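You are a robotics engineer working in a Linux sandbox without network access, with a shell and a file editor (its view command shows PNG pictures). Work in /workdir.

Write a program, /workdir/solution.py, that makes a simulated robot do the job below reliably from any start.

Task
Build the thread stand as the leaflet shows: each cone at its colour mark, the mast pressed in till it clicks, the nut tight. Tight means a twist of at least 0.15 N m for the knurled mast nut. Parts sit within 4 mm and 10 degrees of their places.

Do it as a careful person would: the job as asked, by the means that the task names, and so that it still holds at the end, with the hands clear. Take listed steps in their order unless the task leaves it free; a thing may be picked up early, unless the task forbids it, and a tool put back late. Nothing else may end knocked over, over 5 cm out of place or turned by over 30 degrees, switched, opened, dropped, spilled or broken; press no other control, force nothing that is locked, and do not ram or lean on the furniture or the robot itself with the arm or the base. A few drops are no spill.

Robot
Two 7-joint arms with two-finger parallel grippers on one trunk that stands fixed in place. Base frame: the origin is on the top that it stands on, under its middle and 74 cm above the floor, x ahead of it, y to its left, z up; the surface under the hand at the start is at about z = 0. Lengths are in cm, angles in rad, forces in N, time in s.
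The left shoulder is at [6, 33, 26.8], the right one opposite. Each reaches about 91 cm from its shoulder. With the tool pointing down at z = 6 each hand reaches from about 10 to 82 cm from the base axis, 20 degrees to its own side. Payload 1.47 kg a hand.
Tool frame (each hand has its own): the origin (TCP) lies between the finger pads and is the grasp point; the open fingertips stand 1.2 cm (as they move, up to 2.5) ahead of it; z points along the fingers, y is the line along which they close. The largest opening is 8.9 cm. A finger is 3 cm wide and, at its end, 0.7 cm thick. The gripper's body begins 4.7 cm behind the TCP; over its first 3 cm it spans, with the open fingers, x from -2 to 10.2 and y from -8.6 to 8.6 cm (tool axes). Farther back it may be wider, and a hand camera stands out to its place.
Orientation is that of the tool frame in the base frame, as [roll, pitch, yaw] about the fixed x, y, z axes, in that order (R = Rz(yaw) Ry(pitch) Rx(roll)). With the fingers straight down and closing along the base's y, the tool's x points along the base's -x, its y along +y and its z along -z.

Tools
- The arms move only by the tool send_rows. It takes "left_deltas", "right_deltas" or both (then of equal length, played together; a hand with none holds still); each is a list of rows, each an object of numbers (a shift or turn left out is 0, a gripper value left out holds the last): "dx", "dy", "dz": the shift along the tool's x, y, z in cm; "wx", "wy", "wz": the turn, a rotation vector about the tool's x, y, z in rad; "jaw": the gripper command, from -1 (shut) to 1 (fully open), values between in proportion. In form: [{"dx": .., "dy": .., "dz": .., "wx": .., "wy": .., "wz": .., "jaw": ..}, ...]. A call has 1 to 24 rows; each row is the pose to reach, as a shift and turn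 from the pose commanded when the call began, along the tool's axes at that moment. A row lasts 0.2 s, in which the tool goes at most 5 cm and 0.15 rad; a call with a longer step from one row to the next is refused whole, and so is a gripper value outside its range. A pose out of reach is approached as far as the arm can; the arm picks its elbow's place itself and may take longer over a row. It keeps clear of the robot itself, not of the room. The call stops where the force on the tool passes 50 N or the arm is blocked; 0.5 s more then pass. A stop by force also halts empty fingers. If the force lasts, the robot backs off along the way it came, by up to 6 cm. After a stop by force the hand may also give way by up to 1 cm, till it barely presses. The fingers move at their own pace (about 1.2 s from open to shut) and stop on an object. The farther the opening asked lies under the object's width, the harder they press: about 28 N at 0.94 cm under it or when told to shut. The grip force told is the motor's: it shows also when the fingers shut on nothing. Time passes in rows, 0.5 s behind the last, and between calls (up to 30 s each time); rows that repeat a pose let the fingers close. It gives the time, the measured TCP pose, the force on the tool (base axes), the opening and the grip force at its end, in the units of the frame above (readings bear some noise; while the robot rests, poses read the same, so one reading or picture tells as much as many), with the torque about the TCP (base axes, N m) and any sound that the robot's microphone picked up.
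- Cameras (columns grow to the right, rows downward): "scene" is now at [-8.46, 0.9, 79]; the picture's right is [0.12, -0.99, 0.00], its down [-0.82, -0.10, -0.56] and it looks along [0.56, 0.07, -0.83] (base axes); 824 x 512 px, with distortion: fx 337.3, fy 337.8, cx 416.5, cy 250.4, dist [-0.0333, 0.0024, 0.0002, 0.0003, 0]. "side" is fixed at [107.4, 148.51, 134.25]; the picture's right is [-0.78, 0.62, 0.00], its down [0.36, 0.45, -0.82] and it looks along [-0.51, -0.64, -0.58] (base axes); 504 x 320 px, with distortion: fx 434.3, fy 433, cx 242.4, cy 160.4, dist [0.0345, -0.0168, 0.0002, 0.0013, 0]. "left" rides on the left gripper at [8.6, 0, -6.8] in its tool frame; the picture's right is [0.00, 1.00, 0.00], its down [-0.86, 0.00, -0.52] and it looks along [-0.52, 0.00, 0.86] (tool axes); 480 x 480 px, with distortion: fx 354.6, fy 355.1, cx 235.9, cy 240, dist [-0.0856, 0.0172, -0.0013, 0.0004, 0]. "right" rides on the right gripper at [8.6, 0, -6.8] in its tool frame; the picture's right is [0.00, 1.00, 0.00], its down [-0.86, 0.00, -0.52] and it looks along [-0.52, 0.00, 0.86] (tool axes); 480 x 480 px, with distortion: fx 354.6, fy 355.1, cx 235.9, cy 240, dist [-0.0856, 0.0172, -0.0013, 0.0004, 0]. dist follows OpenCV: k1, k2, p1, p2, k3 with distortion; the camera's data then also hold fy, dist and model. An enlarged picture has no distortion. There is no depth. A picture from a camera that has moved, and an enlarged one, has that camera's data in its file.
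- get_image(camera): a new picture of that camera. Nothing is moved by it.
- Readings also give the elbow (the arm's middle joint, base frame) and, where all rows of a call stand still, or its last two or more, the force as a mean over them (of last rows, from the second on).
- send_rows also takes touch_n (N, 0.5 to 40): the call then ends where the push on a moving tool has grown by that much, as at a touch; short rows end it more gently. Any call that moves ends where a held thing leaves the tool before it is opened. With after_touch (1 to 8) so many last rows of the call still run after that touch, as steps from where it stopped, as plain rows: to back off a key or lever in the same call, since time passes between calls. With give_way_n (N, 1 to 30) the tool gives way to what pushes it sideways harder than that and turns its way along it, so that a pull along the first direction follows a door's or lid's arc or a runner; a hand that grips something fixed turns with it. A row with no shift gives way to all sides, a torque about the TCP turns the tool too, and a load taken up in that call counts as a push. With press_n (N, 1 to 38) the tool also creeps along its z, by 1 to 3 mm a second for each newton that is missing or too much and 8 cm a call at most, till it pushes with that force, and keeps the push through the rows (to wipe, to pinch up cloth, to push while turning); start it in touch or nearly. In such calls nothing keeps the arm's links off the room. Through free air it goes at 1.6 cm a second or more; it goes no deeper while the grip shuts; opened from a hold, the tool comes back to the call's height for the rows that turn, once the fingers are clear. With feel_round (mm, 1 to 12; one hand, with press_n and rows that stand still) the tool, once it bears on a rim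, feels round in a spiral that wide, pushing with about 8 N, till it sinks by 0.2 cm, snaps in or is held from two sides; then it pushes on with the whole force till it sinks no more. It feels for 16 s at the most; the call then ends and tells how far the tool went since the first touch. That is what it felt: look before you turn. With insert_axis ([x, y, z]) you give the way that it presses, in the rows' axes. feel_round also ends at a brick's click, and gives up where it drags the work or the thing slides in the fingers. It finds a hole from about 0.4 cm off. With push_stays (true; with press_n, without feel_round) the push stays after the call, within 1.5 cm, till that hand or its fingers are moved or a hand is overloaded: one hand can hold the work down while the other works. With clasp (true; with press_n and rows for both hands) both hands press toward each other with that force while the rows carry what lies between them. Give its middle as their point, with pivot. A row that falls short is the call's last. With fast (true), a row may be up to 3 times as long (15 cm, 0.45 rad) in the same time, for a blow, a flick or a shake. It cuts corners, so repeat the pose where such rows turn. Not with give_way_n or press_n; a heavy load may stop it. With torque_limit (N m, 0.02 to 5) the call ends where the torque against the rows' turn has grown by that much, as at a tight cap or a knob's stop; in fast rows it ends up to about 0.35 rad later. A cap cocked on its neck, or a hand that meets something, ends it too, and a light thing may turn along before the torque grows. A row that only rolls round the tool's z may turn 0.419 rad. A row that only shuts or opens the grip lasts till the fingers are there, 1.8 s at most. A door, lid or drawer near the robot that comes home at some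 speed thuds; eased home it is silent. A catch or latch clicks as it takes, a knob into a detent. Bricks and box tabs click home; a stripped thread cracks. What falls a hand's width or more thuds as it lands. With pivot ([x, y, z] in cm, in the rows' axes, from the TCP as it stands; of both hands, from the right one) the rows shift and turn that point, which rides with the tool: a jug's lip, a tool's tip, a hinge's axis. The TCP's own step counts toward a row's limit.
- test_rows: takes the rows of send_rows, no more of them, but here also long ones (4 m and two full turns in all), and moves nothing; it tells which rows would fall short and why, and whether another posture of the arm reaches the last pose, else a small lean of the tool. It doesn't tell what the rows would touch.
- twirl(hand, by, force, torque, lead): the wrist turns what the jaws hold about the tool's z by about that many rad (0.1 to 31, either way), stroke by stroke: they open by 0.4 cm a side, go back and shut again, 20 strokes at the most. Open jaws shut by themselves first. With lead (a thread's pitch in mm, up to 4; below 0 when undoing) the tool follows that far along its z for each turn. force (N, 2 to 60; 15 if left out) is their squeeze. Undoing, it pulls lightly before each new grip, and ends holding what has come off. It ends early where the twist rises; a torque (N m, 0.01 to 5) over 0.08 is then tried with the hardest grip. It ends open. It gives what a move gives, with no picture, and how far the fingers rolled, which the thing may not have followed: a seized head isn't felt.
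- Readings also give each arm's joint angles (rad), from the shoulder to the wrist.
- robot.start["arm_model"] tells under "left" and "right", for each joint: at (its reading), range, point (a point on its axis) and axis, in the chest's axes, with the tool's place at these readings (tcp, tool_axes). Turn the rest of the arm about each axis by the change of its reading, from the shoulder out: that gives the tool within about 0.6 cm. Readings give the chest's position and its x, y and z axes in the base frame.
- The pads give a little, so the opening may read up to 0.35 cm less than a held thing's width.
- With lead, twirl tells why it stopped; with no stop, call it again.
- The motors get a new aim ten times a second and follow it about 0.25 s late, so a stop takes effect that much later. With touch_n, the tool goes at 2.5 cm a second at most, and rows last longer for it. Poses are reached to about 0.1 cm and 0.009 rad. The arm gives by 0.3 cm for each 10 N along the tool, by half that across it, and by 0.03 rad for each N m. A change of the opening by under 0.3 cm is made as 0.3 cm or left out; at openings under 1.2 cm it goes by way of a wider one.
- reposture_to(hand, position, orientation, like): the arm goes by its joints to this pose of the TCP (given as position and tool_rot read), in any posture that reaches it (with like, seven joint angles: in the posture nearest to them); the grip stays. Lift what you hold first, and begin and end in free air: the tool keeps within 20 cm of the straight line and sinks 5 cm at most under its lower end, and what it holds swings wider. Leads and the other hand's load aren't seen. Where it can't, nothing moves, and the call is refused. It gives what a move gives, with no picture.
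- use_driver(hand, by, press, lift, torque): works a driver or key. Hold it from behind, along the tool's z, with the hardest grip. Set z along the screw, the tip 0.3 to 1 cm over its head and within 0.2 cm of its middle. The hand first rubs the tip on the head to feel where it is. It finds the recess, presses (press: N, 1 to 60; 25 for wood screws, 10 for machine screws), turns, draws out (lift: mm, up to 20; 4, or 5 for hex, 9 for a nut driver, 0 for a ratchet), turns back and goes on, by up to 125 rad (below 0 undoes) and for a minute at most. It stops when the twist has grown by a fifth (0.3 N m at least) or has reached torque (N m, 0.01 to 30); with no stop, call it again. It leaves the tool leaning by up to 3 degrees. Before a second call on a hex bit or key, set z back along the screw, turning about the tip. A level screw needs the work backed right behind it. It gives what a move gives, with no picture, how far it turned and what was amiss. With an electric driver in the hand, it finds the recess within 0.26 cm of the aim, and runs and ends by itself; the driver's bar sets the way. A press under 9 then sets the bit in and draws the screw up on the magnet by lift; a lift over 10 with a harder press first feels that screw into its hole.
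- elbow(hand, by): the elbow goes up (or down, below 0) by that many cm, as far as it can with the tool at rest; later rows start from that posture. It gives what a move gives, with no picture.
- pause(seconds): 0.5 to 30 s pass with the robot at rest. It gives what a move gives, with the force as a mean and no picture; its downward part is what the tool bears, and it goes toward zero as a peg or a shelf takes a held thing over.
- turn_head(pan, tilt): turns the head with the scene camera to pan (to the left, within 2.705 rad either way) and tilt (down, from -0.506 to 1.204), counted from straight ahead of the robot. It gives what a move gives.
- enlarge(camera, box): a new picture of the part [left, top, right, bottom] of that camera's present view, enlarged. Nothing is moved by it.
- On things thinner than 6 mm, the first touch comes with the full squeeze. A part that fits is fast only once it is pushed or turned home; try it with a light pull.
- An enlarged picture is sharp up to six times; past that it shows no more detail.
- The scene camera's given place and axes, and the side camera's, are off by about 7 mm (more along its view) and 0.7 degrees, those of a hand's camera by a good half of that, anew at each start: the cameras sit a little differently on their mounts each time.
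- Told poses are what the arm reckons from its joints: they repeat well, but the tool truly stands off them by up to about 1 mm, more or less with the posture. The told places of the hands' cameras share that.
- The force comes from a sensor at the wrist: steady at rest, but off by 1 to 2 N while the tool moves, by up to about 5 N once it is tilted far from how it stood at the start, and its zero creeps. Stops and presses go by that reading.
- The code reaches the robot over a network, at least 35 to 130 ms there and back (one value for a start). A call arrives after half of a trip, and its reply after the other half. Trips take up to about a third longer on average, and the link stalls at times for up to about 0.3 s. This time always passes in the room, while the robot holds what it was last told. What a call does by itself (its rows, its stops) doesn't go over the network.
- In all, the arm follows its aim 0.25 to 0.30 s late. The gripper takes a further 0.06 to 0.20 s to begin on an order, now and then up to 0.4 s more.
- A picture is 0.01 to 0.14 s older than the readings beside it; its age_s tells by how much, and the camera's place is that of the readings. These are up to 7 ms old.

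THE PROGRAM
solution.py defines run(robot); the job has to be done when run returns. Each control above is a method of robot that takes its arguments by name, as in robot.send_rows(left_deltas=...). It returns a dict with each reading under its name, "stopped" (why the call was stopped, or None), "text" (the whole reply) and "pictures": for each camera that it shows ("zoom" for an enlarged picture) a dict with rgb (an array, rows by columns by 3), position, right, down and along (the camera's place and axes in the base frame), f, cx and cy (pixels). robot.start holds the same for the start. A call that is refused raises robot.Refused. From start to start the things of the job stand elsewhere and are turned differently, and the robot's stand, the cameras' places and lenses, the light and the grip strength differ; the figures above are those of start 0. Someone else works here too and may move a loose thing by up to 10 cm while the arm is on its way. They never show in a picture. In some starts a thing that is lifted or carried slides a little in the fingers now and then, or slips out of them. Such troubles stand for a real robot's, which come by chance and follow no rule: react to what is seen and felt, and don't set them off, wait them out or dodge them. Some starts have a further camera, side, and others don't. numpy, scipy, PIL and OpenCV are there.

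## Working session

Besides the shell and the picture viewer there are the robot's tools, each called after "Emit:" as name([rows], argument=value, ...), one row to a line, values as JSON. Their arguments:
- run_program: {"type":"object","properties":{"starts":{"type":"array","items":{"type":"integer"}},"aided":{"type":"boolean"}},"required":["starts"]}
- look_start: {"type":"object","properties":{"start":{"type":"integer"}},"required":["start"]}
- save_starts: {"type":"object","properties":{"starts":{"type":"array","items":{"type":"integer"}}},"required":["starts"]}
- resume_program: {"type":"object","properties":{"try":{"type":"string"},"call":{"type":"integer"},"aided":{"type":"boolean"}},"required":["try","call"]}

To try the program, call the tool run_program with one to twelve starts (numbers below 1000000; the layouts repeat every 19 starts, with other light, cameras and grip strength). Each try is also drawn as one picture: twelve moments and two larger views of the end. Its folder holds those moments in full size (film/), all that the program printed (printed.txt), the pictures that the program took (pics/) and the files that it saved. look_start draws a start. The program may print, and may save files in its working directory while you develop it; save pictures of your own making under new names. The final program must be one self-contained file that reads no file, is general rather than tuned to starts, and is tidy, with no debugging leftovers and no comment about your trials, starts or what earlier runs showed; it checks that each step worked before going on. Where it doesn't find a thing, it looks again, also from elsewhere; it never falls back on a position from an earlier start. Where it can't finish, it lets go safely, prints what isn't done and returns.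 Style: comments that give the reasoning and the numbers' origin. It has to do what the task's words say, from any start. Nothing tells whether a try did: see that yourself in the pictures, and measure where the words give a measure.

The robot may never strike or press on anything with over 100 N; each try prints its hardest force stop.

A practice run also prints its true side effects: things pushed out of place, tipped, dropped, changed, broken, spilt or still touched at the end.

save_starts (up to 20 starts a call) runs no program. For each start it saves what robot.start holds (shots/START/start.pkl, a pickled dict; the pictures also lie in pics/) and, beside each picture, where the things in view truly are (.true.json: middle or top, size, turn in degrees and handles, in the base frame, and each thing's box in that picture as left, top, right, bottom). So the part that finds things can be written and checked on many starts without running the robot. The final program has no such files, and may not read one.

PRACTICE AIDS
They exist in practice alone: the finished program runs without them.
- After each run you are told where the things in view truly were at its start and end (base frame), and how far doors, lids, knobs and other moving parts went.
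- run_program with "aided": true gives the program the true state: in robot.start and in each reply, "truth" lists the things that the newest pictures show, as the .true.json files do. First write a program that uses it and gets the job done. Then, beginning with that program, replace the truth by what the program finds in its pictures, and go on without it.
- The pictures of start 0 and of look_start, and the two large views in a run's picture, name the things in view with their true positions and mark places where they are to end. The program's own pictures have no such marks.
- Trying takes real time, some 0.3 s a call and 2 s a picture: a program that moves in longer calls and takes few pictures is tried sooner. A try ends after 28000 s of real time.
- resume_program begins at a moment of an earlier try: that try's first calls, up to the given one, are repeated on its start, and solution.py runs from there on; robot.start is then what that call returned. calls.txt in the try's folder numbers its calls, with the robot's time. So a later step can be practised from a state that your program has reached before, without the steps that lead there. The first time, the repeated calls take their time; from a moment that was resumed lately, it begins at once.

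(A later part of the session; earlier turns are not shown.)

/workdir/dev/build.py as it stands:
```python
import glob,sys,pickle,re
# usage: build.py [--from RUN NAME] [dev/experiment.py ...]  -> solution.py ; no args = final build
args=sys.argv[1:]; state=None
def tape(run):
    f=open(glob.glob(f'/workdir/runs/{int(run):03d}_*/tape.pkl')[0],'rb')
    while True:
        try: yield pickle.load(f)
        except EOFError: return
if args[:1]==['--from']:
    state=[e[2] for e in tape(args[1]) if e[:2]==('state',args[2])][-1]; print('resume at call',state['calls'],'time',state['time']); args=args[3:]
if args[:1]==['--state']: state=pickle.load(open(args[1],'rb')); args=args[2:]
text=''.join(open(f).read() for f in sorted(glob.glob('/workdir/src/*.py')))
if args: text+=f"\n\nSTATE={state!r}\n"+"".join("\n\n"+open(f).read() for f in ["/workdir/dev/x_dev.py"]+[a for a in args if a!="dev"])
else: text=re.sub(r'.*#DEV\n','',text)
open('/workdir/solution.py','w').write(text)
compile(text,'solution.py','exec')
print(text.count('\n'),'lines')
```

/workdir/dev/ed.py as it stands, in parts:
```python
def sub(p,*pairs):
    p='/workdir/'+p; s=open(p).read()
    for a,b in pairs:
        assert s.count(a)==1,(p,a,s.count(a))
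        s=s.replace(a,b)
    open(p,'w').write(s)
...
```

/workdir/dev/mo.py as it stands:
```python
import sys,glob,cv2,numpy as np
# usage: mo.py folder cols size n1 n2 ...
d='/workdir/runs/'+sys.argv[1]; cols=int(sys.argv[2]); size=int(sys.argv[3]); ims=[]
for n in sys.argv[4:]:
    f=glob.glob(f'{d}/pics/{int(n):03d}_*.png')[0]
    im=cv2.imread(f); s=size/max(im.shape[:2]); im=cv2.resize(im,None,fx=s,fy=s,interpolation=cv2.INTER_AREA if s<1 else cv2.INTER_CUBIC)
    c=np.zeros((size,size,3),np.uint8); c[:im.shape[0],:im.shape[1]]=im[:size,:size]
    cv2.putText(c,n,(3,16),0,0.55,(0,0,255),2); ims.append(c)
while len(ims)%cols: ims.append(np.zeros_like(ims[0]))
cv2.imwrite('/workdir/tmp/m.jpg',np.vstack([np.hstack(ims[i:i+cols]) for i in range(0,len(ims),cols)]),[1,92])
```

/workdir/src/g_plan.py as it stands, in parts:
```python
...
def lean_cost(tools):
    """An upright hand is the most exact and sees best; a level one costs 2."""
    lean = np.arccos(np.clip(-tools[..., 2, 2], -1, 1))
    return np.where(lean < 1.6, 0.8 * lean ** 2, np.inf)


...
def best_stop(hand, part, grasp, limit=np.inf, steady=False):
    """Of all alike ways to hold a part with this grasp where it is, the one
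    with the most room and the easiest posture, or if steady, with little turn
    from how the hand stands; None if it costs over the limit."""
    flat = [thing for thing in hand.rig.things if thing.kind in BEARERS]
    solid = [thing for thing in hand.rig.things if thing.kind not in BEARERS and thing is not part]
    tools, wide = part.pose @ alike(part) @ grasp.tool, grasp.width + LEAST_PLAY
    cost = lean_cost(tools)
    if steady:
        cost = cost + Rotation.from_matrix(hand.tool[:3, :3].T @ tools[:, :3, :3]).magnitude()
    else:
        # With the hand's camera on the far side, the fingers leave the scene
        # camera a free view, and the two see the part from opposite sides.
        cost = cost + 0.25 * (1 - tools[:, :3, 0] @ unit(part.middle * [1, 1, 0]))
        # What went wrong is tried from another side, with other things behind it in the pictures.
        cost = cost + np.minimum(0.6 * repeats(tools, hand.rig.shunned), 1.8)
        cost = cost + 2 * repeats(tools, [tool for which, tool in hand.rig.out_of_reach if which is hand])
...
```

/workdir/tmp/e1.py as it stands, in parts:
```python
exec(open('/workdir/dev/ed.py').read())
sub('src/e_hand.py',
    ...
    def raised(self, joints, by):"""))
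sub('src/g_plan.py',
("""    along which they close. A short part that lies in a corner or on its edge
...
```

```bash
cd /workdir; cut -c1-230 runs/041_start158/log.txt | grep -v "  fit \|confirm"; cat tmp/plan2.txt | cut -c1-330
```

```text
plan guide [55.94 26.21  2.5 ] left cost -0.3 detour [10.3  0.  -1.3  0.   0.   0. ]
   #594 1056.9s l send_ 1 [0. 0. 0.]  p [29.99 68.03 36.01] F [-0.3 -0.1 -0.1] w 3.84 0.0 
spot guide [55.45 26.59  2.5 ] [-0.49  0.37  0.  ] sup 0.81 1.00 [n1]
   #598 1061.2s l send_ 1 [ 0.39 -0.41 -0.  ]  p [55.17 36.9  14.99] F [-0.1  0.3 -0.3] w 3.84 0.0 
   #599 1066.2s l send_ 22 [-0.    0.   10.69] {'touch_n': 5} p [55.16 36.95  4.25] F [-0.4  0.  -0.1] w 3.84 0.0 
   #600 1067.7s l send_ 1 [0. 0. 0.]  p [55.16 36.95  4.27] F [-0.4  0.3 -0.1] w 1.8 24.7 
grip 1.8 for 1.8 off [-0.03  0.68 -0.3 ]
   #601 1069.3s l send_ 5 [ 0. -0. -2.]  p [55.17 36.87  6.33] F [-0.3  0.2 -1.1] w 1.8 24.7 
   #602 1071.1s l send_ 6 [ 0.   -0.   -8.69]  p [55.16 36.91 15.  ] F [-0.6  0.1 -1.1] w 1.8 24.3 
   #603 1073.3s r send_ 1 [0. 0. 0.]  p [ 30.   -68.    35.93] F [-0.1  0.4  0.4] w 4.72 0.0 
   #606 1084.2s r send_ 24 [ 0.05 -0.01 11.55] {'touch_n': 5} p [48.09 -2.31 33.98] F [0.9 2.1 6.2] w 4.72 0.0 
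   #607 1085.0s r send_ 1 [ 0.   -0.    0.48] {'touch_n': 5} p [48.05 -1.85 33.98] F [0.9 2.  5.9] w 4.72 0.0 
   #608 1086.4s r send_ 1 [0. 0. 0.]  p [48.05 -1.86 33.97] F [0.9 2.  6.3] w 2.2 25.3 
pass 2.2 1.8 [0.9 2.  6.3] [-0.9  0.3 -3.8]
   #609 1087.7s l send_ 1 [0. 0. 0.]  p [37.67  1.28 33.99] F [-1.1  0.3 -2.2] w 3.84 0.0 
   #610 1090.1s l send_ 9 [  0.   0. -12.]  p [37.65 13.33 33.96] F [-1.4  0.5 -2.4] w 3.84 0.2 
FETCHED right
held [n2]
   #614 1092.8s l send_ 1 [0. 0. 0.]  p [37.65 13.3  33.95] F [-1.2  0.3 -2.4] w 3.16 0.1 
   REFUSED reposture_to it found no way there; nothing moved
   #618 1106.3s l send_ 24 [ 0.01 -0.03 11.56] {'touch_n': 5} p [56.49  1.26 35.59] F [-0.9  0.4 -0.9] w 3.16 0.1 
   #619 1107.1s l send_ 1 [ 0.   -0.    0.48] {'touch_n': 5} p [56.54  0.94 35.28] F [-0.9  0.7 -0.8] w 3.16 0.0 
   #620 1108.5s l send_ 1 [0. 0. 0.]  p [56.55  0.95 35.27] F [-0.9  0.5 -0.7] w 0.72 27.5 
pass 0.72 2.2 [-0.9  0.5 -0.7] [0.5 1.2 2.7]
   #621 1109.7s r send_ 1 [0. 0. 0.]  p [48.02 -1.31 35.29] F [0.6 1.2 3.5] w 4.2 0.0 
   #622 1112.2s r send_ 9 [  0.  -0. -12.]  p [47.99 -9.76 43.83] F [0.6 1.1 3.4] w 4.2 0.0 
REVERSED left
on edge False
== checkpoint 18r1 call 622 t 1112.2 cpu 3 real 1719
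follow stand 0.79 [ 0.01 -0.   -0.   -0.    0.   -0.  ] [n3]
restock {} hints [] traces []
== checkpoint 18f1 call 628 t 1119.7 cpu 9 real 1743
   #631 1133.7s l send_ 1 [-0.01 -0.96  0.  ] {'touch_n': 5} p [58.21  1.63 24.83] F [-1.4  0.4 -3.3] w 0.72 27.9 
  slide -0.21 -0.01 [-0.85 -0.31  0.32  0.    0.07  0.  ] far -9.00
gauge guide load [-2.44 -0.21 -0.1  -0.64  0.01 -0.1 ] base [-1.02  0.74  0.36] -0.02 play [0.36 0.04] scene [ 0.29 -0.09  1.07] sup [0.78 0.29 0.   0.   0.84 0.16 0.88 0.91 0.84 0.25 0.59 0.87] [n4]
   #635 1139.4s l send_ 6 [ 0.19 -2.91 -0.06] {'touch_n': 5} p [58.31  1.82 21.91] F [-0.9  0.4 -3.3] w 0.72 27.6 
   #636 1141.2s l send_ 6 [-0.   -1.65  0.02] {'touch_n': 5} p [58.33  1.83 20.32] F [-1.2  0.6 -3.2] w 0.72 28.2 
   miss mm [-0.37 -0.06] [-0.37 -0.06]
   #637 1146.5s l send_ 23 [-0.01 -2.28  0.02] {'touch_n': 3} p [58.3   1.82 18.02] F [-1.3  0.4 -2.9] w 0.72 28.0 
   #638 1148.7s l send_ 9 [-0.   -0.65  0.01] {'touch_n': 3} p [58.38  1.82 17.71] F [-1.   0.3 -1.9] w 0.72 27.4 stopped in row 8 (left hand): TOUCH
   lowered to 17.41 for 17.30 [-1.   0.3 -1.9]
   #639 1149.9s l send_ 1 [0. 0. 0.]  p [58.27  1.82 17.73] F [-1.5  0.6 -2.5] w 1.72 0.0 
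   #640 1151.5s l send_ 5 [ 0.01  2.   -0.02]  p [58.28  1.83 19.71] F [-1.6  0.3 -3.8] w 1.72 0.8 
   #641 1153.7s l send_ 5 [ 0.02  6.11 -0.06]  p [58.44  2.12 25.29] F [  2.7   2.5 -17.1] w 2.0 7.4 
   aim reset [ 2.84 -5.28 -1.59] [10.75 10.64  6.84]
height guide [ 0.    0.03 -0.  ] sup 0.02 0.95 [n5]
!! TROUBLE the guide isn't seen at its place 
== checkpoint 18r2 call 644 t 1154.9 cpu 13 real 1859
   #645 1156.4s l send_ 2 [ 0.01  0.53 -0.01]  p [58.5   2.14 25.95] F [  2.8   2.3 -16.9] w 2.0 6.8 
follow stand 0.78 [ 0.77  0.45 -0.    0.   -0.    0.03] [n6]
   aim reset [ 1.58  2.45 -0.01] [-1.09  1.02 -2.6 ]
   aim reset [0.79 1.9  1.11] [ 9.8  -0.06 -1.94]
height guide [0.01 0.02 0.22] sup 0.82 0.82 [n7]
restock {} hints [] traces []
== checkpoint 19f1 call 661 t 1186.8 cpu 23 real 1953
plan nut [44.15 11.35  1.28] right cost 2.9 direct [ 1.98  0.    1.54 -0.   -2.09 -0.  ]
   #662 1192.9s r send_ 1 [0. 0. 0.]  p [ 57.18 -11.55  22.65] F [-0.2  0.5  0.6] w 4.6 0.0 
spot nut [44.14 11.29  1.29] [-0.02 -0.06  0.  ] sup 0.58 1.00 [n8]
   #667 1199.7s r send_ 1 [ 0.05  0.02 -0.03]  p [44.23 10.71 15.76] F [0.3 1.  2.4] w 4.6 0.1 
   #668 1205.2s r send_ 24 [ 6.07  0.   10.34] {'touch_n': 5} p [44.27 10.77  3.82] F [0.2 0.7 2.5] w 4.6 0.0 
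   #669 1206.0s r send_ 1 [0.25 0.   0.43] {'touch_n': 5} p [44.27 10.76  3.33] F [0.3 0.9 2.6] w 4.6 0.1 
   #670 1207.4s r send_ 1 [0. 0. 0.]  p [44.22 10.69  3.32] F [-0.1  0.8  2.6] w 2.52 25.9 
grip 2.52 for 2.56 off [ 0.18 -0.53  0.54]
   #671 1208.8s r send_ 4 [-1.01  0.   -1.72]  p [44.21 10.75  5.27] F [0.  0.9 2.1] w 2.52 25.7 
   #672 1210.9s r send_ 7 [-5.32  0.   -9.05]  p [44.21 10.73 15.77] F [0.2 0.8 1.9] w 2.52 25.4 
   REFUSED reposture_to it found no way there; nothing moved
   #676 1218.2s r send_ 2 [-1.52  0.    0.87] {'touch_n': 5} p [50.51 -4.66 23.85] F [0.8 1.4 2.2] w 2.52 26.0 
  slide -0.11 -0.00 [ 0.26 -0.07 -0.71 -0.    0.05 -0.  ] far -9.00
gauge nut load [ 0.03  0.21 -0.57  0.1   0.15  0.04] base [-1.21 -0.97 -0.57] -0.04 play [ 0.01 -0.03] scene [0.11 1.46 1.15] sup [0.74 0.9  0.88 0.11 0.   0.   0.69 0.53 0.82 0.31 0.86 0.36] [n9]
   #680 1225.4s r send_ 9 [-2.13  0.1   1.13] {'touch_n': 5} p [50.51 -4.8  21.41] F [1.  1.  2.3] w 2.52 26.0 
   miss mm [-0.06 -0.08] [-0.06 -0.08]
   #681 1228.3s r send_ 10 [-0.86 -0.    0.5 ] {'touch_n': 3} p [50.49 -4.8  20.6 ] F [0.7 1.  3.8] w 2.52 25.2 stopped in row 10 (right hand): TOUCH
   lowered to 19.08 for 18.90 [0.7 1.  3.8]
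   #682 1229.6s r send_ 1 [0. 0. 0.]  p [50.49 -4.8  20.59] F [0.8 1.2 3. ] w 3.52 0.1 
   #683 1231.0s r send_ 4 [ 1.73  0.   -1.  ]  p [50.55 -4.8  22.61] F [0.9 1.3 2.9] w 3.52 0.1 
   #684 1232.8s r send_ 2 [ 2.59  0.01 -1.5 ]  p [50.49 -4.81 25.57] F [1.  1.3 2.9] w 3.52 0.0 
height nut [0.06 0.07 0.06] sup 0.70 1.00 [n10]
== checkpoint 20t1 call 686 t 1234.0 cpu 31 real 2036
   #687 1235.3s r send_ 1 [0. 0. 0.]  p [50.51 -4.71 25.57] F [0.9 1.1 2.8] w 4.52 0.0 
spot nut [52.09 -3.5  19.93] [-0.05  0.15  0.03] sup 0.72 1.00 [n11]
   #692 1243.1s r send_ 1 [-0.08 -0.12 -0.03]  p [52.   -3.48 26.63] F [-0.1  0.5  0.6] w 4.52 0.1 
   #693 1245.7s r send_ 10 [-0.03  0.04  5.  ] {'touch_n': 5} p [52.1  -3.45 21.63] F [-0.1  0.4  1. ] w 4.52 0.1 
   #694 1247.4s r send_ 1 [0. 0. 0.]  p [52.1  -3.47 21.61] F [-0.2  0.3  0.8] w 2.56 25.2 
grip 2.56 for 2.56 off [ 0.27  0.39 -0.19]
   #695 1249.6s r send_ 8 [0. 0. 0.] {'press_n': 4, 'torque_limit': 0.2} p [52.18 -3.44 21.58] F [ 0.4 -0.2  4.3] w 2.56 25.9 
   #696 1299.5s r twirl 1 [] {'by': 12.0, 'force': 15, 'torque': 0.2, 'lead': 1.0} p [52.06 -3.61 21.4 ] F [0.1 0.4 0.6] w 3.84 0.0  fingers rolled: 12.008 strokes: 5
   #697 1349.2s r twirl 1 [] {'by': 12.0, 'force': 15, 'torque': 0.2, 'lead': 1.0} p [51.78 -3.69 21.18] F [0.  0.6 0.8] w 3.84 0.0  fingers rolled: 12.008 strokes: 5
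   #698 1400.6s r twirl 1 [] {'by': 12.0, 'force': 15, 'torque': 0.2, 'lead': 1.0} p [51.77 -3.69 21.05] F [0.1 0.8 0.7] w 3.84 0.0  fingers rolled: 12.008 strokes: 6
   #699 1413.8s r twirl 1 [] {'by': 12.0, 'force': 15, 'torque': 0.2, 'lead': 1.0} p [51.65 -3.54 21.04] F [0.  0.7 0.8] w 3.8 0.1 the twist at the wrist rose to the torque asked for fingers rolled: 0.175 strokes: 2
   #700 1415.2s r send_ 4 [ 0.07 -0.05 -2.  ]  p [51.68 -3.56 23.06] F [0.2 0.5 0.4] w 3.8 0.0 
   #701 1416.6s r send_ 3 [ 0.13 -0.08 -3.56]  p [51.67 -3.59 26.64] F [-0.1  0.7  0.5] w 3.8 0.0 
height nut [0.06 0.09 0.23] sup 0.66 1.00 [n12]
nut rolled 36.199 True 0.22628759229402817
== checkpoint end call 706 t 1422.2 cpu 33 real 2976
0 t27 pi:r0.5 pi:l0.5 pi:l0.5 pi:l0.5 sa:r2.1/15 sa:r2.3 sa:r2.3 sa:r2.6/15 ho:l0.8 ho:r0.8 ho:r3.5/20(8s) ho:r4.6/21 re:l0.5 ye:l0.6 te:l0.5 pi:l0.5 ma:l2.1/45 gu:l1.3 nu:l0.8
1 t56 pi:r0.6 pi:r0.6 pi:l0.5 pi:l0.5 sa:r2.3 sa:r2.3 sa:r2.0/8 sa:r2.3 ho:r0.8 ho:r0.9/15(11s) ho:r3.4/65 ho:r0.8>r3.5/66(19s) re:l0.8/15 ye:l0.5 te:l0.5 pi:l0.8 ma:l2.1/45 gu:l1.2 nu:l0.8
2 t42 pi:r0.6 pi:r0.6 pi:r0.7 pi:l0.8 sa:r2.6/15 sa:r2.3 sa:r2.3/9 sa:r3.0/15 ho:r0.9 ho:r0.8 ho:l3.7/19(10s) ho:r4.6/19 re:l0.5 ye:l2.2/23 te:l0.5 pi:l0.6 ma:l2.1/45 gu:l1.1 nu:l0.8
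3 t19 pi:r0.6 pi:r0.7 pi:r0.6 pi:l0.5 sa:r2.3 sa:r2.4 sa:r2.4 sa:r2.3 ho:r0.9 ho:r0.9 ho:r0.9 ho:r0.9 re:l0.7 ye:l0.6 te:l0.6 pi:l0.6 ma:l2.8/60 gu:l1.4 nu:l0.9/7
4 t36 pi:r0.5 pi:r0.5 pi:r0.6 pi:r0.6 sa:r2.3 sa:r2.0/9 sa:r2.2 sa:r2.1/10(8s) ho:r0.8 ho:r0.8 ho:r4.0/19(9s) ho:r4.6/20 re:r0.7/15 ye:r0.5 te:l0.7 pi:l0.5 ma:l2.3/45 gu:l1.1 nu:l0.8
5 t24 pi:r0.6 pi:r0.6 pi:r0.5 pi:l0.5 sa:r2.3 sa:r2.3 sa:r2.3 sa:r2.2 ho:r0.8 ho:r0.8 ho:r0.8 ho:r4.7/19(8s) re:l0.5 ye:r2.9/19 te:l0.5 pi:l0.7 ma:l2.1/45 gu:l1.1 nu:l0.9
6 t36 pi:r0.6 pi:r0.6 pi:r0.6 pi:r0.7 sa:r2.3 sa:r2.3 sa:r2.5 sa:r2.6/15 ho:r0.9 ho:r0.9/10 ho:r3.6/64(10s) ho:r4.8/20 re:l0.7 ye:r0.5 te:l0.6 pi:l0.7 ma:l2.2/30 gu:l1.2 nu:l3.1/17
7 t43 pi:r0.6 pi:l0.5 pi:l0.6 pi:l0.5 sa:r2.2 sa:r2.3 sa:r2.0/15 sa:l2.6/15 ho:l0.8 ho:r0.8 ho:l4.4/20 ho:l0.9>l4.1/21(20s) re:l0.6 ye:l0.6 te:l0.6 pi:l0.7 ma:l2.3/45 gu:l1.3 nu:l0.8
8 t65 pi:r0.6 pi:r0.6 pi:r0.6 pi:r0.6 sa:r2.3 sa:r2.3 sa:r2.3/9 sa:r2.3 ho:r0.9 ho:r4.4/19(17s) ho:r4.4/19 ho:l0.9>r3.8/21(24s) re:l0.5 ye:l0.5 te:l0.5 pi:l0.5 ma:l2.0/45 gu:l1.1 nu:l0.8
9 t45 pi:r0.6 pi:r0.6 pi:l0.6 pi:l0.5 sa:r2.3 sa:r2.3 sa:r2.4/6 sa:r2.3/15 ho:r0.9 ho:l0.8 ho:r3.4/64 ho:l0.8>l3.8/21(14s) re:l0.5 ye:l2.1/34 te:l0.7 pi:l0.5 ma:l2.1/45 gu:l1.0 nu:l0.9
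10 t47 pi:l0.9 pi:l0.6 pi:l0.5 pi:l0.5 sa:l2.4 sa:r1.9/8 sa:r2.3 sa:r2.3 ho:r1.5/15(16s) ho:r1.0/15(10s) ho:r0.8 ho:l0.8 re:l0.7 ye:l0.6 te:l0.7 pi:l0.7 ma:l2.3/45 gu:l1.3 nu:l3.1/15
11 t25 pi:r0.5 pi:r0.5 pi:l0.5 pi:l0.6 sa:r2.3 sa:r2.3 sa:r2.0/9 sa:r2.0/16 ho:r0.8 ho:r0.9 ho:r0.8 ho:l4.9/19 re:l0.6 ye:l0.8 te:l0.7 pi:l0.6 ma:l2.0/45 gu:l1.3 nu:l1.0
12 t86 pi:r0.6 pi:r0.6 pi:l0.5 pi:l0.5 sa:r2.4 sa:r2.2 sa:r2.3 sa:r2.2 ho:l0.8 ho:r3.3/63(12s) ho:l0.7>l3.9/36(19s) ho:l0.7/6>l3.9/36(15s) re:l0.6 ye:l0.5 te:l0.5 pi:l0.5 ma:l2.1/45 gu:l1.0 nu:l5.6/60>l3.1/15(23s)
13 t30 pi:r0.6 pi:r0.6 pi:r0.5 pi:r0.5 sa:r2.3 sa:r2.3 sa:r2.2 sa:r2.3 ho:r0.8 ho:r0.9 ho:r0.9 ho:r4.4/20 re:l0.6 ye:r0.5 te:l0.5 pi:l0.6 ma:l2.5/45 gu:l1.2 nu:r3.4/13
14 t30 pi:l0.6 pi:r0.5 pi:l0.5 pi:l0.6 sa:r2.3 sa:r2.2 sa:r1.9/15 sa:l2.8/15 ho:r0.8 ho:r0.8 ho:r0.9/15(9s) ho:l0.9 re:l0.6 ye:l0.6 te:l0.7 pi:l0.7 ma:l2.3/45 gu:l1.3 nu:l0.8
15 t23 pi:r0.8 pi:r0.6 pi:l0.5 pi:l0.5 sa:r2.4 sa:l2.2 sa:r2.3 sa:r2.2/8 ho:r0.9 ho:r0.9 ho:r0.9 ho:r0.9 re:l0.5 ye:l1.8/17 te:l0.7/7 pi:l0.7 ma:l1.9/45 gu:l1.0 nu:l0.8
16 t41 pi:r0.6 pi:r0.6 pi:r0.6 pi:r0.6 sa:r2.3 sa:r2.6/15 sa:r2.5 sa:r2.3/15 ho:r0.8 ho:r0.9 ho:r3.4/31(11s) ho:r4.7/20 re:l0.9/15 ye:r0.6 te:l0.5 pi:l0.5 ma:l2.3/45 gu:l1.0 nu:l0.8
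17 t31 pi:r0.6 pi:r0.7 pi:r0.6 pi:r0.6 sa:r2.4 sa:r2.3 sa:r2.2/11 sa:r2.4/5 ho:r0.9 ho:r0.8 ho:r0.9 ho:r3.5/33 re:l0.5 ye:r0.5 te:l0.6 pi:l0.8 ma:l2.3/30 gu:l1.1 nu:l3.0/15
18 t51 pi:r0.7 pi:r0.6 pi:r0.6 pi:r0.6 sa:r2.5 sa:r2.6 sa:r2.5 sa:r2.7 ho:r1.0 ho:r0.9 ho:r5.5/20(8s) ho:r2.4/16>l3.5/21(14s) re:r0.6 ye:r0.5 te:l0.5 pi:r0.5 ma:l2.6/60 gu:l1.4/15 nu:r5.3/75>r2.5/60(11s)
```

View /workdir/runs/041_start158/film.png

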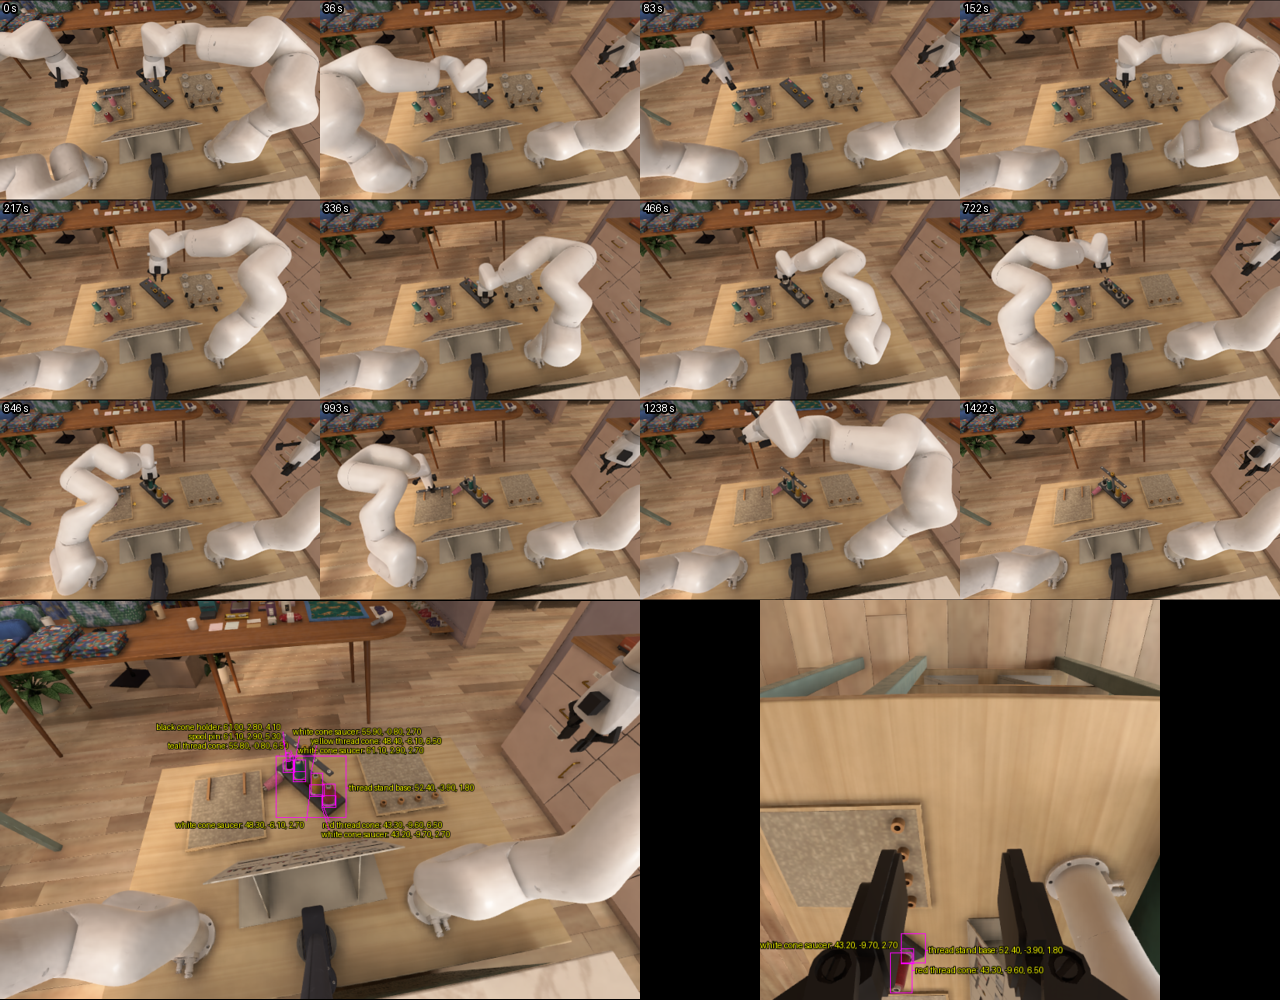

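```bash
cd /workdir && cat > tmp/e2.py <<'EOF'
exec(open('/workdir/dev/ed.py').read())
sub('src/g_plan.py',
("""    cost = lean_cost(tools)
    if steady:""","""    # With one finger under the other, the hand would lift the part as it leaves.
    cost = np.where(abs(tools[:, 2, 1]) < 0.75, lean_cost(tools), np.inf)
    if steady:"""))
EOF
python3 tmp/e2.py && python3 dev/build.py && awk 'length>120' solution.py; python3 -m pyflakes solution.py 2>/dev/null; grep -c "least_turn" solution.py; cp solution.py tmp/final_v4.py
OMP_NUM_THREADS=1 timeout 200 python3 dev/t_plan2.py 12 18 | cut -c1-330 &
ls runs/038_start154/pics | grep png | awk -F_ '$1>230 && $1<470' | tr '\n' ' '; wait
```

```text
2422 lines
3
240_zoom.png 246_zoom.png 257_zoom.png 258_zoom.png 268_zoom.png 273_zoom.png 282_zoom.png 283_zoom.png 294_zoom.png 300_zoom.png 310_zoom.png 311_zoom.png 321_zoom.png 325_zoom.png 335_zoom.png 336_zoom.png 346_zoom.png 350_zoom.png 359_zoom.png 360_zoom.png 361_zoom.png 365_right.png 368_right.png 371_right.png 375_zoom.png 386_zoom.png 387_zoom.png 388_zoom.png 391_right.png 394_right.png 398_right.png 402_zoom.png 413_zoom.png 414_zoom.png 423_zoom.png 431_zoom.png 442_zoom.png 443_zoom.png 454_zoom.png 461_zoom.png 12 t91 pi:r0.6 pi:r0.6 pi:l0.5 pi:l0.5 sa:r2.4 sa:r2.2 sa:r2.3 sa:r2.2 ho:l0.8 ho:r3.3/63(12s) ho:l0.7>l3.9/36(21s) ho:l0.7/6>l3.9/36(15s) re:l0.6 ye:l0.5 te:l0.5 pi:l0.5 ma:l2.1/45 gu:l1.0 nu:l5.6/60>l3.1/15(22s)
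18 t70 pi:r0.7 pi:r0.6 pi:r0.6 pi:r0.6 sa:r2.5 sa:r2.6 sa:r2.5 sa:r2.7 ho:r1.0 ho:r0.9 ho:r5.5/20(12s) ho:r2.4/16>l3.5/21(17s) re:r0.6 ye:r0.5 te:l0.5 pi:r0.5 ma:l2.6/60 gu:l1.4/15 nu:r5.3/75>r2.5/60(17s)
```

```bash
cd /workdir && python3 dev/mo.py 038_start154 5 260 350 365 375 391 402 413 414 423 431 442 && ls runs/038_start154/pics | grep png | awk -F_ '$1>=470' | tr '\n' ' '
```

```text
475_zoom.png 476_zoom.png 485_zoom.png 491_zoom.png 501_zoom.png 502_zoom.png 511_zoom.png 515_zoom.png 524_zoom.png 525_zoom.png 526_zoom.png 531_zoom.png 542_zoom.png 543_zoom.png 553_zoom.png 557_zoom.png 566_zoom.png 567_zoom.png 577_zoom.png 581_zoom.png 590_zoom.png 591_zoom.png 600_zoom.png 604_zoom.png 615_zoom.png 616_zoom.png 619_zoom.png 620_zoom.png 629_zoom.png 633_zoom.png 665_zoom.png 675_left.png 676_zoom.png 685_left.png 691_zoom.png 700_zoom.png 701_zoom.png 708_zoom.png 712_zoom.png 725_zoom.png 726_zoom.png 
```

Emit:
run_program(starts=[171,153,155,157,162,163])

```text
start 171: the program ran to its end; ended at 1252 s after 593 calls; force stops 0; side effects: none; picture: runs/042_start171/film.png
truly, at the start (base frame, cm): thread stand base middle [47.2, 12.7, 1.8], turned -9.0 degrees; spool pin middle [38.5, -28.2, 5.7], turned 96.0 degrees; white cone saucer middle [62.5, -27.7, 1.8], turned 79.0 degrees; black cone holder middle [43.5, -14.4, 2.9], turned 65.0 degrees; red thread cone middle [35.7, 46.9, 5.3], turned 92.0 degrees; spool pin middle [37.8, -21.9, 5.7], turned 96.0 degrees; white cone saucer middle [58.5, -7.8, 1.8], turned 28.0 degrees; black cone holder middle [41.5, -35.0, 1.1], turned -178.0 degrees; yellow thread cone middle [36.1, 37.9, 5.3], turned 153.0 degrees; spool pin middle [37.2, -15.5, 5.7], turned 96.0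 degrees; white cone saucer middle [51.4, -22.1, 1.8], turned 84.0 degrees; black cone holder middle [42.4, -25.4, 2.9], turned 68.0 degrees; teal thread cone middle [38.7, 53.4, 5.3], turned -105.0 degrees; spool pin middle [36.5, -9.1, 5.7], turned 96.0 degrees; white cone saucer middle [59.2, -18.4, 1.8], turned 33.0 degrees; black cone holder middle [30.5, -24.0, 1.1], turned -57.0 degrees
truly, at the end (base frame, cm): thread stand base middle [47.2, 12.7, 1.8], turned -9.0 degrees; white cone saucer middle [42.6, 13.9, 2.7], turned 145.0 degrees; red thread cone middle [36.5, 14.9, 6.5], turned 53.0 degrees; white cone saucer middle [51.9, 12.4, 2.7], turned 64.0 degrees; yellow thread cone middle [42.6, 13.9, 6.5], turned 128.0 degrees; spool pin middle [51.9, 12.5, 5.3], turned 140.0 degrees; white cone saucer middle [36.4, 15.0, 2.7], turned 134.0 degrees; teal thread cone middle [52.0, 12.4, 6.5], turned -145.0 degrees; spool pin middle [58.1, 11.5, 5.3], turned 110.0 degrees; white cone saucer middle [58.1, 11.5, 2.7], turned 54.0 degrees; pink thread cone middle [58.1, 11.5, 6.5], turned 58.0 degrees; thread guide bar middle [47.2, 13.2, 17.8], turned -9.0 degrees; thread stand mast middle [47.2, 13.2, 10.2], turned 171.0 degrees; knurled mast nut middle [47.2, 13.2, 19.3], turned -30.0 degrees
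The thread stand is built.

start 153: the program ran to its end; ended at 1442 s after 662 calls; force stops 0; side effects: none; picture: runs/042_start153/film.png
truly, at the start (base frame, cm): thread stand base middle [52.7, 1.9, 1.8], turned 154.0 degrees; spool pin middle [36.8, -37.4, 5.7], turned 92.0 degrees; white cone saucer middle [58.3, -38.5, 1.8], turned 156.0 degrees; black cone holder middle [34.5, -12.1, 1.1], turned 10.0 degrees; red thread cone middle [35.5, 38.9, 5.3], turned -127.0 degrees; spool pin middle [36.5, -31.0, 5.7], turned 92.0 degrees; white cone saucer middle [56.8, -29.7, 1.8], turned -50.0 degrees; black cone holder middle [63.8, -13.1, 1.1], turned -82.0 degrees; yellow thread cone middle [39.8, 23.8, 5.3], turned 36.0 degrees; spool pin middle [36.2, -24.6, 5.7], turned 92.0 degrees; white cone saucer middle [43.9, -40.4, 1.7], turned -71.0 degrees; black cone holder middle [41.5, -25.0, 2.9], turned -172.0 degrees; teal thread cone middle [43.5, 46.2, 5.3], turned 105.0 degrees; spool pin middle [36.0, -18.2, 5.7], turned 92.0 degrees; white cone saucer middle [45.2, -16.7, 1.8], turned -3.0 degrees; black cone holder middle [33.6, -35.1, 2.9], turned 11.0 degrees
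truly, at the end (base frame, cm): thread stand base middle [52.7, 1.9, 1.8], turned 154.0 degrees; spool pin middle [62.4, -3.3, 5.3], turned 139.0 degrees; white cone saucer middle [42.6, 6.2, 2.7], turned -168.0 degrees; red thread cone middle [62.4, -3.4, 6.5], turned 132.0 degrees; spool pin middle [56.7, -0.6, 5.3], turned 140.0 degrees; white cone saucer middle [56.7, -0.5, 2.7], turned -18.0 degrees; black cone holder middle [42.6, 6.2, 4.1], turned -121.0 degrees; yellow thread cone middle [56.7, -0.6, 6.5], turned 10.0 degrees; spool pin middle [48.2, 3.5, 5.3], turned 124.0 degrees; white cone saucer middle [48.2, 3.6, 2.7], turned -25.0 degrees; black cone holder middle [62.4, -3.3, 4.1], turned -141.0 degrees; teal thread cone middle [48.3, 3.4, 6.5], turned 64.0 degrees; spool pin middle [42.6, 6.2, 5.3], turned 123.0 degrees; white cone saucer middle [62.4, -3.3, 2.7], turned 15.0 degrees; black cone holder middle [56.7, -0.6, 4.1], turned 45.0 degrees; pink thread cone middle [42.6, 6.2, 6.5], turned 129.0 degrees
Trouble: the fingers have no room round the holder.
Trouble: the mast slipped out of the left hand.
Trouble: the nut isn't down and tight yet.
The thread stand is built.

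start 155: the program ran to its end; ended at 1182 s after 574 calls; force stops 0; side effects: none; picture: runs/042_start155/film.png
truly, at the start (base frame, cm): thread stand base middle [50.1, 2.6, 1.8], turned -81.0 degrees; spool pin middle [36.4, -39.7, 5.7], turned 95.0 degrees; white cone saucer middle [57.1, -40.2, 1.8], turned 175.0 degrees; black cone holder middle [41.7, -27.2, 2.9], turned -140.0 degrees; red thread cone middle [35.0, 40.1, 5.3], turned 60.0 degrees; spool pin middle [35.9, -33.3, 5.7], turned 95.0 degrees; white cone saucer middle [56.9, -30.8, 1.8], turned 167.0 degrees; black cone holder middle [47.1, -34.6, 2.9], turned 23.0 degrees; yellow thread cone middle [37.3, 31.5, 5.3], turned -61.0 degrees; spool pin middle [35.4, -26.9, 5.7], turned 95.0 degrees; white cone saucer middle [56.4, -19.9, 1.8], turned 95.0 degrees; black cone holder middle [49.8, -26.8, 2.9], turned 163.0 degrees; teal thread cone middle [48.4, 44.2, 5.3], turned -11.0 degrees; spool pin middle [34.9, -20.5, 5.7], turned 95.0 degrees; white cone saucer middle [47.9, -20.6, 1.8], turned 95.0 degrees; black cone holder middle [46.2, -39.6, 2.9], turned -32.0 degrees
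truly, at the end (base frame, cm): thread stand base middle [50.1, 2.6, 1.8], turned -81.0 degrees; spool pin middle [49.0, 13.5, 5.3], turned 144.0 degrees; white cone saucer middle [49.9, 7.2, 2.7], turned 153.0 degrees; black cone holder middle [49.9, 7.2, 4.1], turned -101.0 degrees; red thread cone middle [49.0, 13.5, 6.5], turned 24.0 degrees; spool pin middle [49.9, 7.2, 5.3], turned 128.0 degrees; white cone saucer middle [49.0, 13.5, 2.7], turned -124.0 degrees; black cone holder middle [51.3, -2.0, 4.1], turned 48.0 degrees; yellow thread cone middle [49.9, 7.2, 6.5], turned -112.0 degrees; spool pin middle [51.3, -2.0, 5.3], turned 129.0 degrees; white cone saucer middle [51.3, -2.0, 2.7], turned 60.0 degrees; black cone holder middle [49.0, 13.5, 4.1], turned -160.0 degrees; teal thread cone middle [51.3, -2.0, 6.5], turned -63.0 degrees; spool pin middle [52.3, -8.2, 5.3], turned 113.0 degrees; white cone saucer middle [52.2, -8.2, 2.7], turned 89.0 degrees; black cone holder middle [52.3, -8.3, 4.1], turned 8.0 degrees
The thread stand is built.

start 157: the program ran to its end; ended at 1284 s after 595 calls; force stops 0; side effects: none; picture: runs/042_start157/film.png
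truly, at the start (base frame, cm): thread stand base middle [46.9, 2.3, 1.8], turned -20.0 degrees; spool pin middle [37.7, -37.6, 5.7], turned 85.0 degrees; white cone saucer middle [61.1, -38.4, 1.8], turned -58.0 degrees; black cone holder middle [31.8, -26.8, 1.1], turned -117.0 degrees; red thread cone middle [38.0, 37.3, 5.3], turned 90.0 degrees; spool pin middle [38.3, -31.3, 5.7], turned 85.0 degrees; white cone saucer middle [62.0, -29.2, 1.8], turned -77.0 degrees; black cone holder middle [55.1, -19.0, 2.9], turned -136.0 degrees; yellow thread cone middle [38.6, 15.4, 1.8], turned -20.0 degrees; spool pin middle [38.8, -24.9, 5.7], turned 85.0 degrees; white cone saucer middle [44.1, -33.7, 1.8], turned 148.0 degrees; black cone holder middle [46.8, -40.4, 2.9], turned -108.0 degrees; teal thread cone middle [45.0, 43.9, 5.3], turned 90.0 degrees; spool pin middle [39.4, -18.5, 5.7], turned 85.0 degrees; white cone saucer middle [47.6, -20.5, 1.8], turned 127.0 degrees; black cone holder middle [51.7, -31.4, 2.9], turned -55.0 degrees
truly, at the end (base frame, cm): thread stand base middle [46.9, 2.3, 1.8], turned -20.0 degrees; spool pin middle [36.7, 6.5, 5.3], turned 145.0 degrees; white cone saucer middle [57.4, -0.9, 2.7], turned -32.0 degrees; black cone holder middle [57.4, -1.0, 4.1], turned -108.0 degrees; red thread cone middle [36.7, 6.4, 6.5], turned 55.0 degrees; spool pin middle [42.6, 4.4, 5.3], turned 130.0 degrees; white cone saucer middle [42.7, 4.4, 2.7], turned -37.0 degrees; black cone holder middle [42.6, 4.4, 4.1], turned -112.0 degrees; yellow thread cone middle [42.6, 4.4, 6.5], turned -90.0 degrees; spool pin middle [51.5, 1.2, 5.3], turned 116.0 degrees; white cone saucer middle [51.5, 1.2, 2.7], turned 172.0 degrees; black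 cone holder middle [51.5, 1.2, 4.1], turned -70.0 degrees; teal thread cone middle [51.5, 1.1, 6.5], turned 41.0 degrees; spool pin middle [57.4, -1.0, 5.3], turned 101.0 degrees; white cone saucer middle [36.7, 6.5, 2.7], turned 168.0 degrees; black cone holder middle [36.6, 6.4, 4.1], turned -16.0 degrees
The thread stand is built.

start 162: the program ran to its end; ended at 1234 s after 586 calls; force stops 0; side effects: none; picture: runs/042_start162/film.png
truly, at the start (base frame, cm): thread stand base middle [51.5, 13.6, 1.8], turned -170.0 degrees; spool pin middle [36.8, -27.1, 5.7], turned 94.0 degrees; white cone saucer middle [63.0, -25.2, 1.6], turned -138.0 degrees; black cone holder middle [54.3, -17.0, 2.9], turned -161.0 degrees; red thread cone middle [36.3, 51.8, 5.3], turned 150.0 degrees; spool pin middle [36.4, -20.8, 5.7], turned 94.0 degrees; white cone saucer middle [61.1, -17.1, 1.8], turned 163.0 degrees; black cone holder middle [53.9, -24.5, 2.9], turned 33.0 degrees; yellow thread cone middle [37.3, 37.9, 5.3], turned 80.0 degrees; spool pin middle [36.0, -14.4, 5.7], turned 94.0 degrees; white cone saucer middle [60.3, -9.0, 1.8], turned -101.0 degrees; black cone holder middle [40.0, -5.5, 2.9], turned -24.0 degrees; teal thread cone middle [47.4, 54.6, 5.3], turned -170.0 degrees; spool pin middle [35.5, -8.0, 5.7], turned 94.0 degrees; white cone saucer middle [48.6, -8.2, 1.8], turned 94.0 degrees; black cone holder middle [45.3, -28.1, 2.9], turned 41.0 degrees
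truly, at the end (base frame, cm): thread stand base middle [51.5, 13.6, 1.8], turned -170.0 degrees; spool pin middle [62.4, 15.0, 5.3], turned 145.0 degrees; white cone saucer middle [40.8, 11.2, 2.7], turned -149.0 degrees; black cone holder middle [47.0, 12.2, 4.1], turned -136.0 degrees; red thread cone middle [62.4, 15.0, 6.5], turned 101.0 degrees; spool pin middle [56.2, 13.9, 5.3], turned 130.0 degrees; white cone saucer middle [56.2, 13.9, 2.7], turned -171.0 degrees; black cone holder middle [62.4, 15.0, 4.1], turned 104.0 degrees; yellow thread cone middle [56.2, 13.9, 6.5], turned 45.0 degrees; spool pin middle [47.0, 12.2, 5.3], turned 130.0 degrees; white cone saucer middle [47.0, 12.2, 2.7], turned -75.0 degrees; black cone holder middle [40.7, 11.1, 4.1], turned 0.0 degrees; teal thread cone middle [46.9, 12.3, 6.5], turned 155.0 degrees; spool pin middle [40.8, 11.1, 5.3], turned 115.0 degrees; white cone saucer middle [62.4, 15.0, 2.7], turned 120.0 degrees; black cone holder middle [56.2, 13.9, 4.1], turned 95.0 degrees
The thread stand is built.

start 163: the program ran to its end; ended at 1305 s after 618 calls; force stops 0; side effects: none; picture: runs/042_start163/film.png
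truly, at the start (base frame, cm): thread stand base middle [52.3, 12.3, 1.8], turned -44.0 degrees; spool pin middle [38.2, -27.0, 5.7], turned 90.0 degrees; white cone saucer middle [44.0, -15.8, 1.8], turned -70.0 degrees; black cone holder middle [51.7, -18.4, 2.9], turned -39.0 degrees; red thread cone middle [37.5, 49.4, 5.3], turned 80.0 degrees; spool pin middle [38.2, -20.6, 5.7], turned 90.0 degrees; white cone saucer middle [59.7, -17.3, 1.8], turned 90.0 degrees; black cone holder middle [57.8, -24.3, 2.9], turned 35.0 degrees; yellow thread cone middle [34.5, 37.0, 5.3], turned 131.0 degrees; spool pin middle [38.2, -14.2, 5.7], turned 90.0 degrees; white cone saucer middle [33.3, -8.5, 1.4], turned -92.0 degrees; black cone holder middle [32.2, -18.8, 1.1], turned 94.0 degrees; teal thread cone middle [40.6, 57.7, 5.3], turned 56.0 degrees; spool pin middle [38.2, -7.8, 5.7], turned 90.0 degrees; white cone saucer middle [63.5, -10.0, 1.8], turned -77.0 degrees; black cone holder middle [41.0, -23.8, 2.9], turned 169.0 degrees
truly, at the end (base frame, cm): thread stand base middle [52.3, 12.3, 1.8], turned -44.0 degrees; spool pin middle [44.7, 20.3, 5.3], turned 151.0 degrees; white cone saucer middle [49.3, 16.0, 2.7], turned -68.0 degrees; black cone holder middle [44.8, 20.3, 4.1], turned 7.0 degrees; red thread cone middle [44.8, 20.2, 6.5], turned 51.0 degrees; spool pin middle [49.3, 15.9, 5.3], turned 136.0 degrees; white cone saucer middle [44.7, 20.3, 2.7], turned 121.0 degrees; black cone holder middle [56.0, 9.5, 4.1], turned 81.0 degrees; yellow thread cone middle [49.3, 15.9, 6.5], turned 102.0 degrees; spool pin middle [56.0, 9.4, 5.3], turned 121.0 degrees; white cone saucer middle [60.5, 5.0, 2.7], turned -137.0 degrees; black cone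 holder middle [60.5, 5.0, 4.1], turned -109.0 degrees; teal thread cone middle [56.0, 9.5, 6.5], turned 11.0 degrees; spool pin middle [60.5, 5.0, 5.3], turned 107.0 degrees; white cone saucer middle [56.0, 9.4, 2.7], turned -79.0 degrees; black cone holder middle [49.3, 15.9, 4.1], turned -145.0 degrees
Trouble: the right hand met something.
The thread stand is built.
```

```bash
cd /workdir; cat dev/ends.py; python3 dev/ends.py 171 153 155 157 162 163; ls runs/042_start153/pics | grep png | awk -F_ '$1>540' | tr '\n' ' '; grep -n twirl runs/042_start1*/calls.txt | awk -F: '{print $1}' | uniq -c; tail -62 runs/042_start153/calls.txt | tr '\n' ';'
```

```text
import cv2,glob,numpy as np,sys
ims=[]; H=270
def rs(p):
    i=cv2.imread(p); return cv2.resize(i,None,fx=H/i.shape[0],fy=H/i.shape[0],interpolation=cv2.INTER_AREA)
for s in sys.argv[1:]:
    d=sorted(glob.glob(f'/workdir/runs/*_start{s}'))[-1]; P=sorted(glob.glob(d+'/pics/*.png'),key=lambda f:int(f.split('/')[-1].split('_')[0]))
    L=cv2.imread(sorted(glob.glob(d+'/film/*.png'))[-1]); h,w=L.shape[:2]; L=L[int(.2*h):int(.62*h),int(.25*w):int(.75*w)]
    row=np.hstack([rs(P[-1]),cv2.resize(L,(500,H),interpolation=cv2.INTER_CUBIC)]); cv2.putText(row,s,(3,18),0,.6,(0,0,255),2); ims.append(row[:,:930])
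if len(ims)%2: ims.append(0*ims[0])
cv2.imwrite('/workdir/tmp/m.jpg',np.vstack([np.hstack(ims[i:i+2]) for i in range(0,len(ims),2)]),[1,88])
548_zoom.png 552_zoom.png 561_zoom.png 562_zoom.png 563_zoom.png 566_left.png 569_left.png 572_left.png 578_zoom.png 588_left.png 589_zoom.png 592_left.png 593_zoom.png 604_zoom.png 609_zoom.png 635_zoom.png 645_left.png 646_zoom.png 656_left.png 661_zoom.png 670_zoom.png 671_zoom.png 679_zoom.png 683_zoom.png 695_zoom.png 696_zoom.png 701_zoom.png 702_zoom.png 703_zoom.png 708_zoom.png 719_zoom.png 720_zoom.png       4 runs/042_start153/calls.txt
      3 runs/042_start155/calls.txt
      4 runs/042_start157/calls.txt
      4 runs/042_start162/calls.txt
      3 runs/042_start163/calls.txt
      4 runs/042_start171/calls.txt
601 1192.0 s reposture_to;602 1193.5 s reposture_to;603 1194.8 s pause;604 1194.9 s enlarge;605 1196.0 s send_rows;606 1201.2 s send_rows;607 1202.7 s send_rows;608 1204.4 s send_rows;609 1206.5 s send_rows;610 1209.2 s reposture_to;611 1210.5 s send_rows;612 1211.7 s pause;613 1211.8 s enlarge;614 1212.0 s enlarge;615 1216.1 s send_rows;616 1217.0 s send_rows;617 1219.5 s send_rows;618 1220.6 s send_rows;619 1222.2 s send_rows;620 1224.1 s send_rows;621 1225.3 s pause;622 1225.4 s enlarge;623 1227.0 s send_rows;624 1227.9 s reposture_to;625 1229.1 s pause;626 1229.2 s enlarge;627 1230.3 s send_rows;628 1233.0 s send_rows;629 1234.5 s send_rows;630 1236.8 s send_rows;631 1288.7 s twirl;632 1302.7 s twirl;633 1304.4 s send_rows;634 1305.7 s send_rows;635 1306.9 s pause;636 1307.0 s enlarge;637 1307.1 s enlarge;638 1310.0 s reposture_to;639 1312.6 s reposture_to;640 1314.5 s reposture_to;641 1315.7 s pause;642 1315.8 s enlarge;643 1316.0 s enlarge;644 1316.1 s enlarge;645 1322.5 s send_rows;646 1324.3 s reposture_to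;647 1326.8 s reposture_to;648 1328.0 s pause;649 1328.1 s enlarge;650 1330.0 s send_rows;651 1332.8 s send_rows;652 1334.3 s send_rows;653 1336.6 s send_rows;654 1386.5 s twirl;655 1432.8 s twirl;656 1434.3 s send_rows;657 1435.5 s send_rows;658 1436.7 s pause;659 1436.8 s enlarge;660 1437.0 s enlarge;661 1439.2 s reposture_to;662 1441.6 s reposture_to;
```

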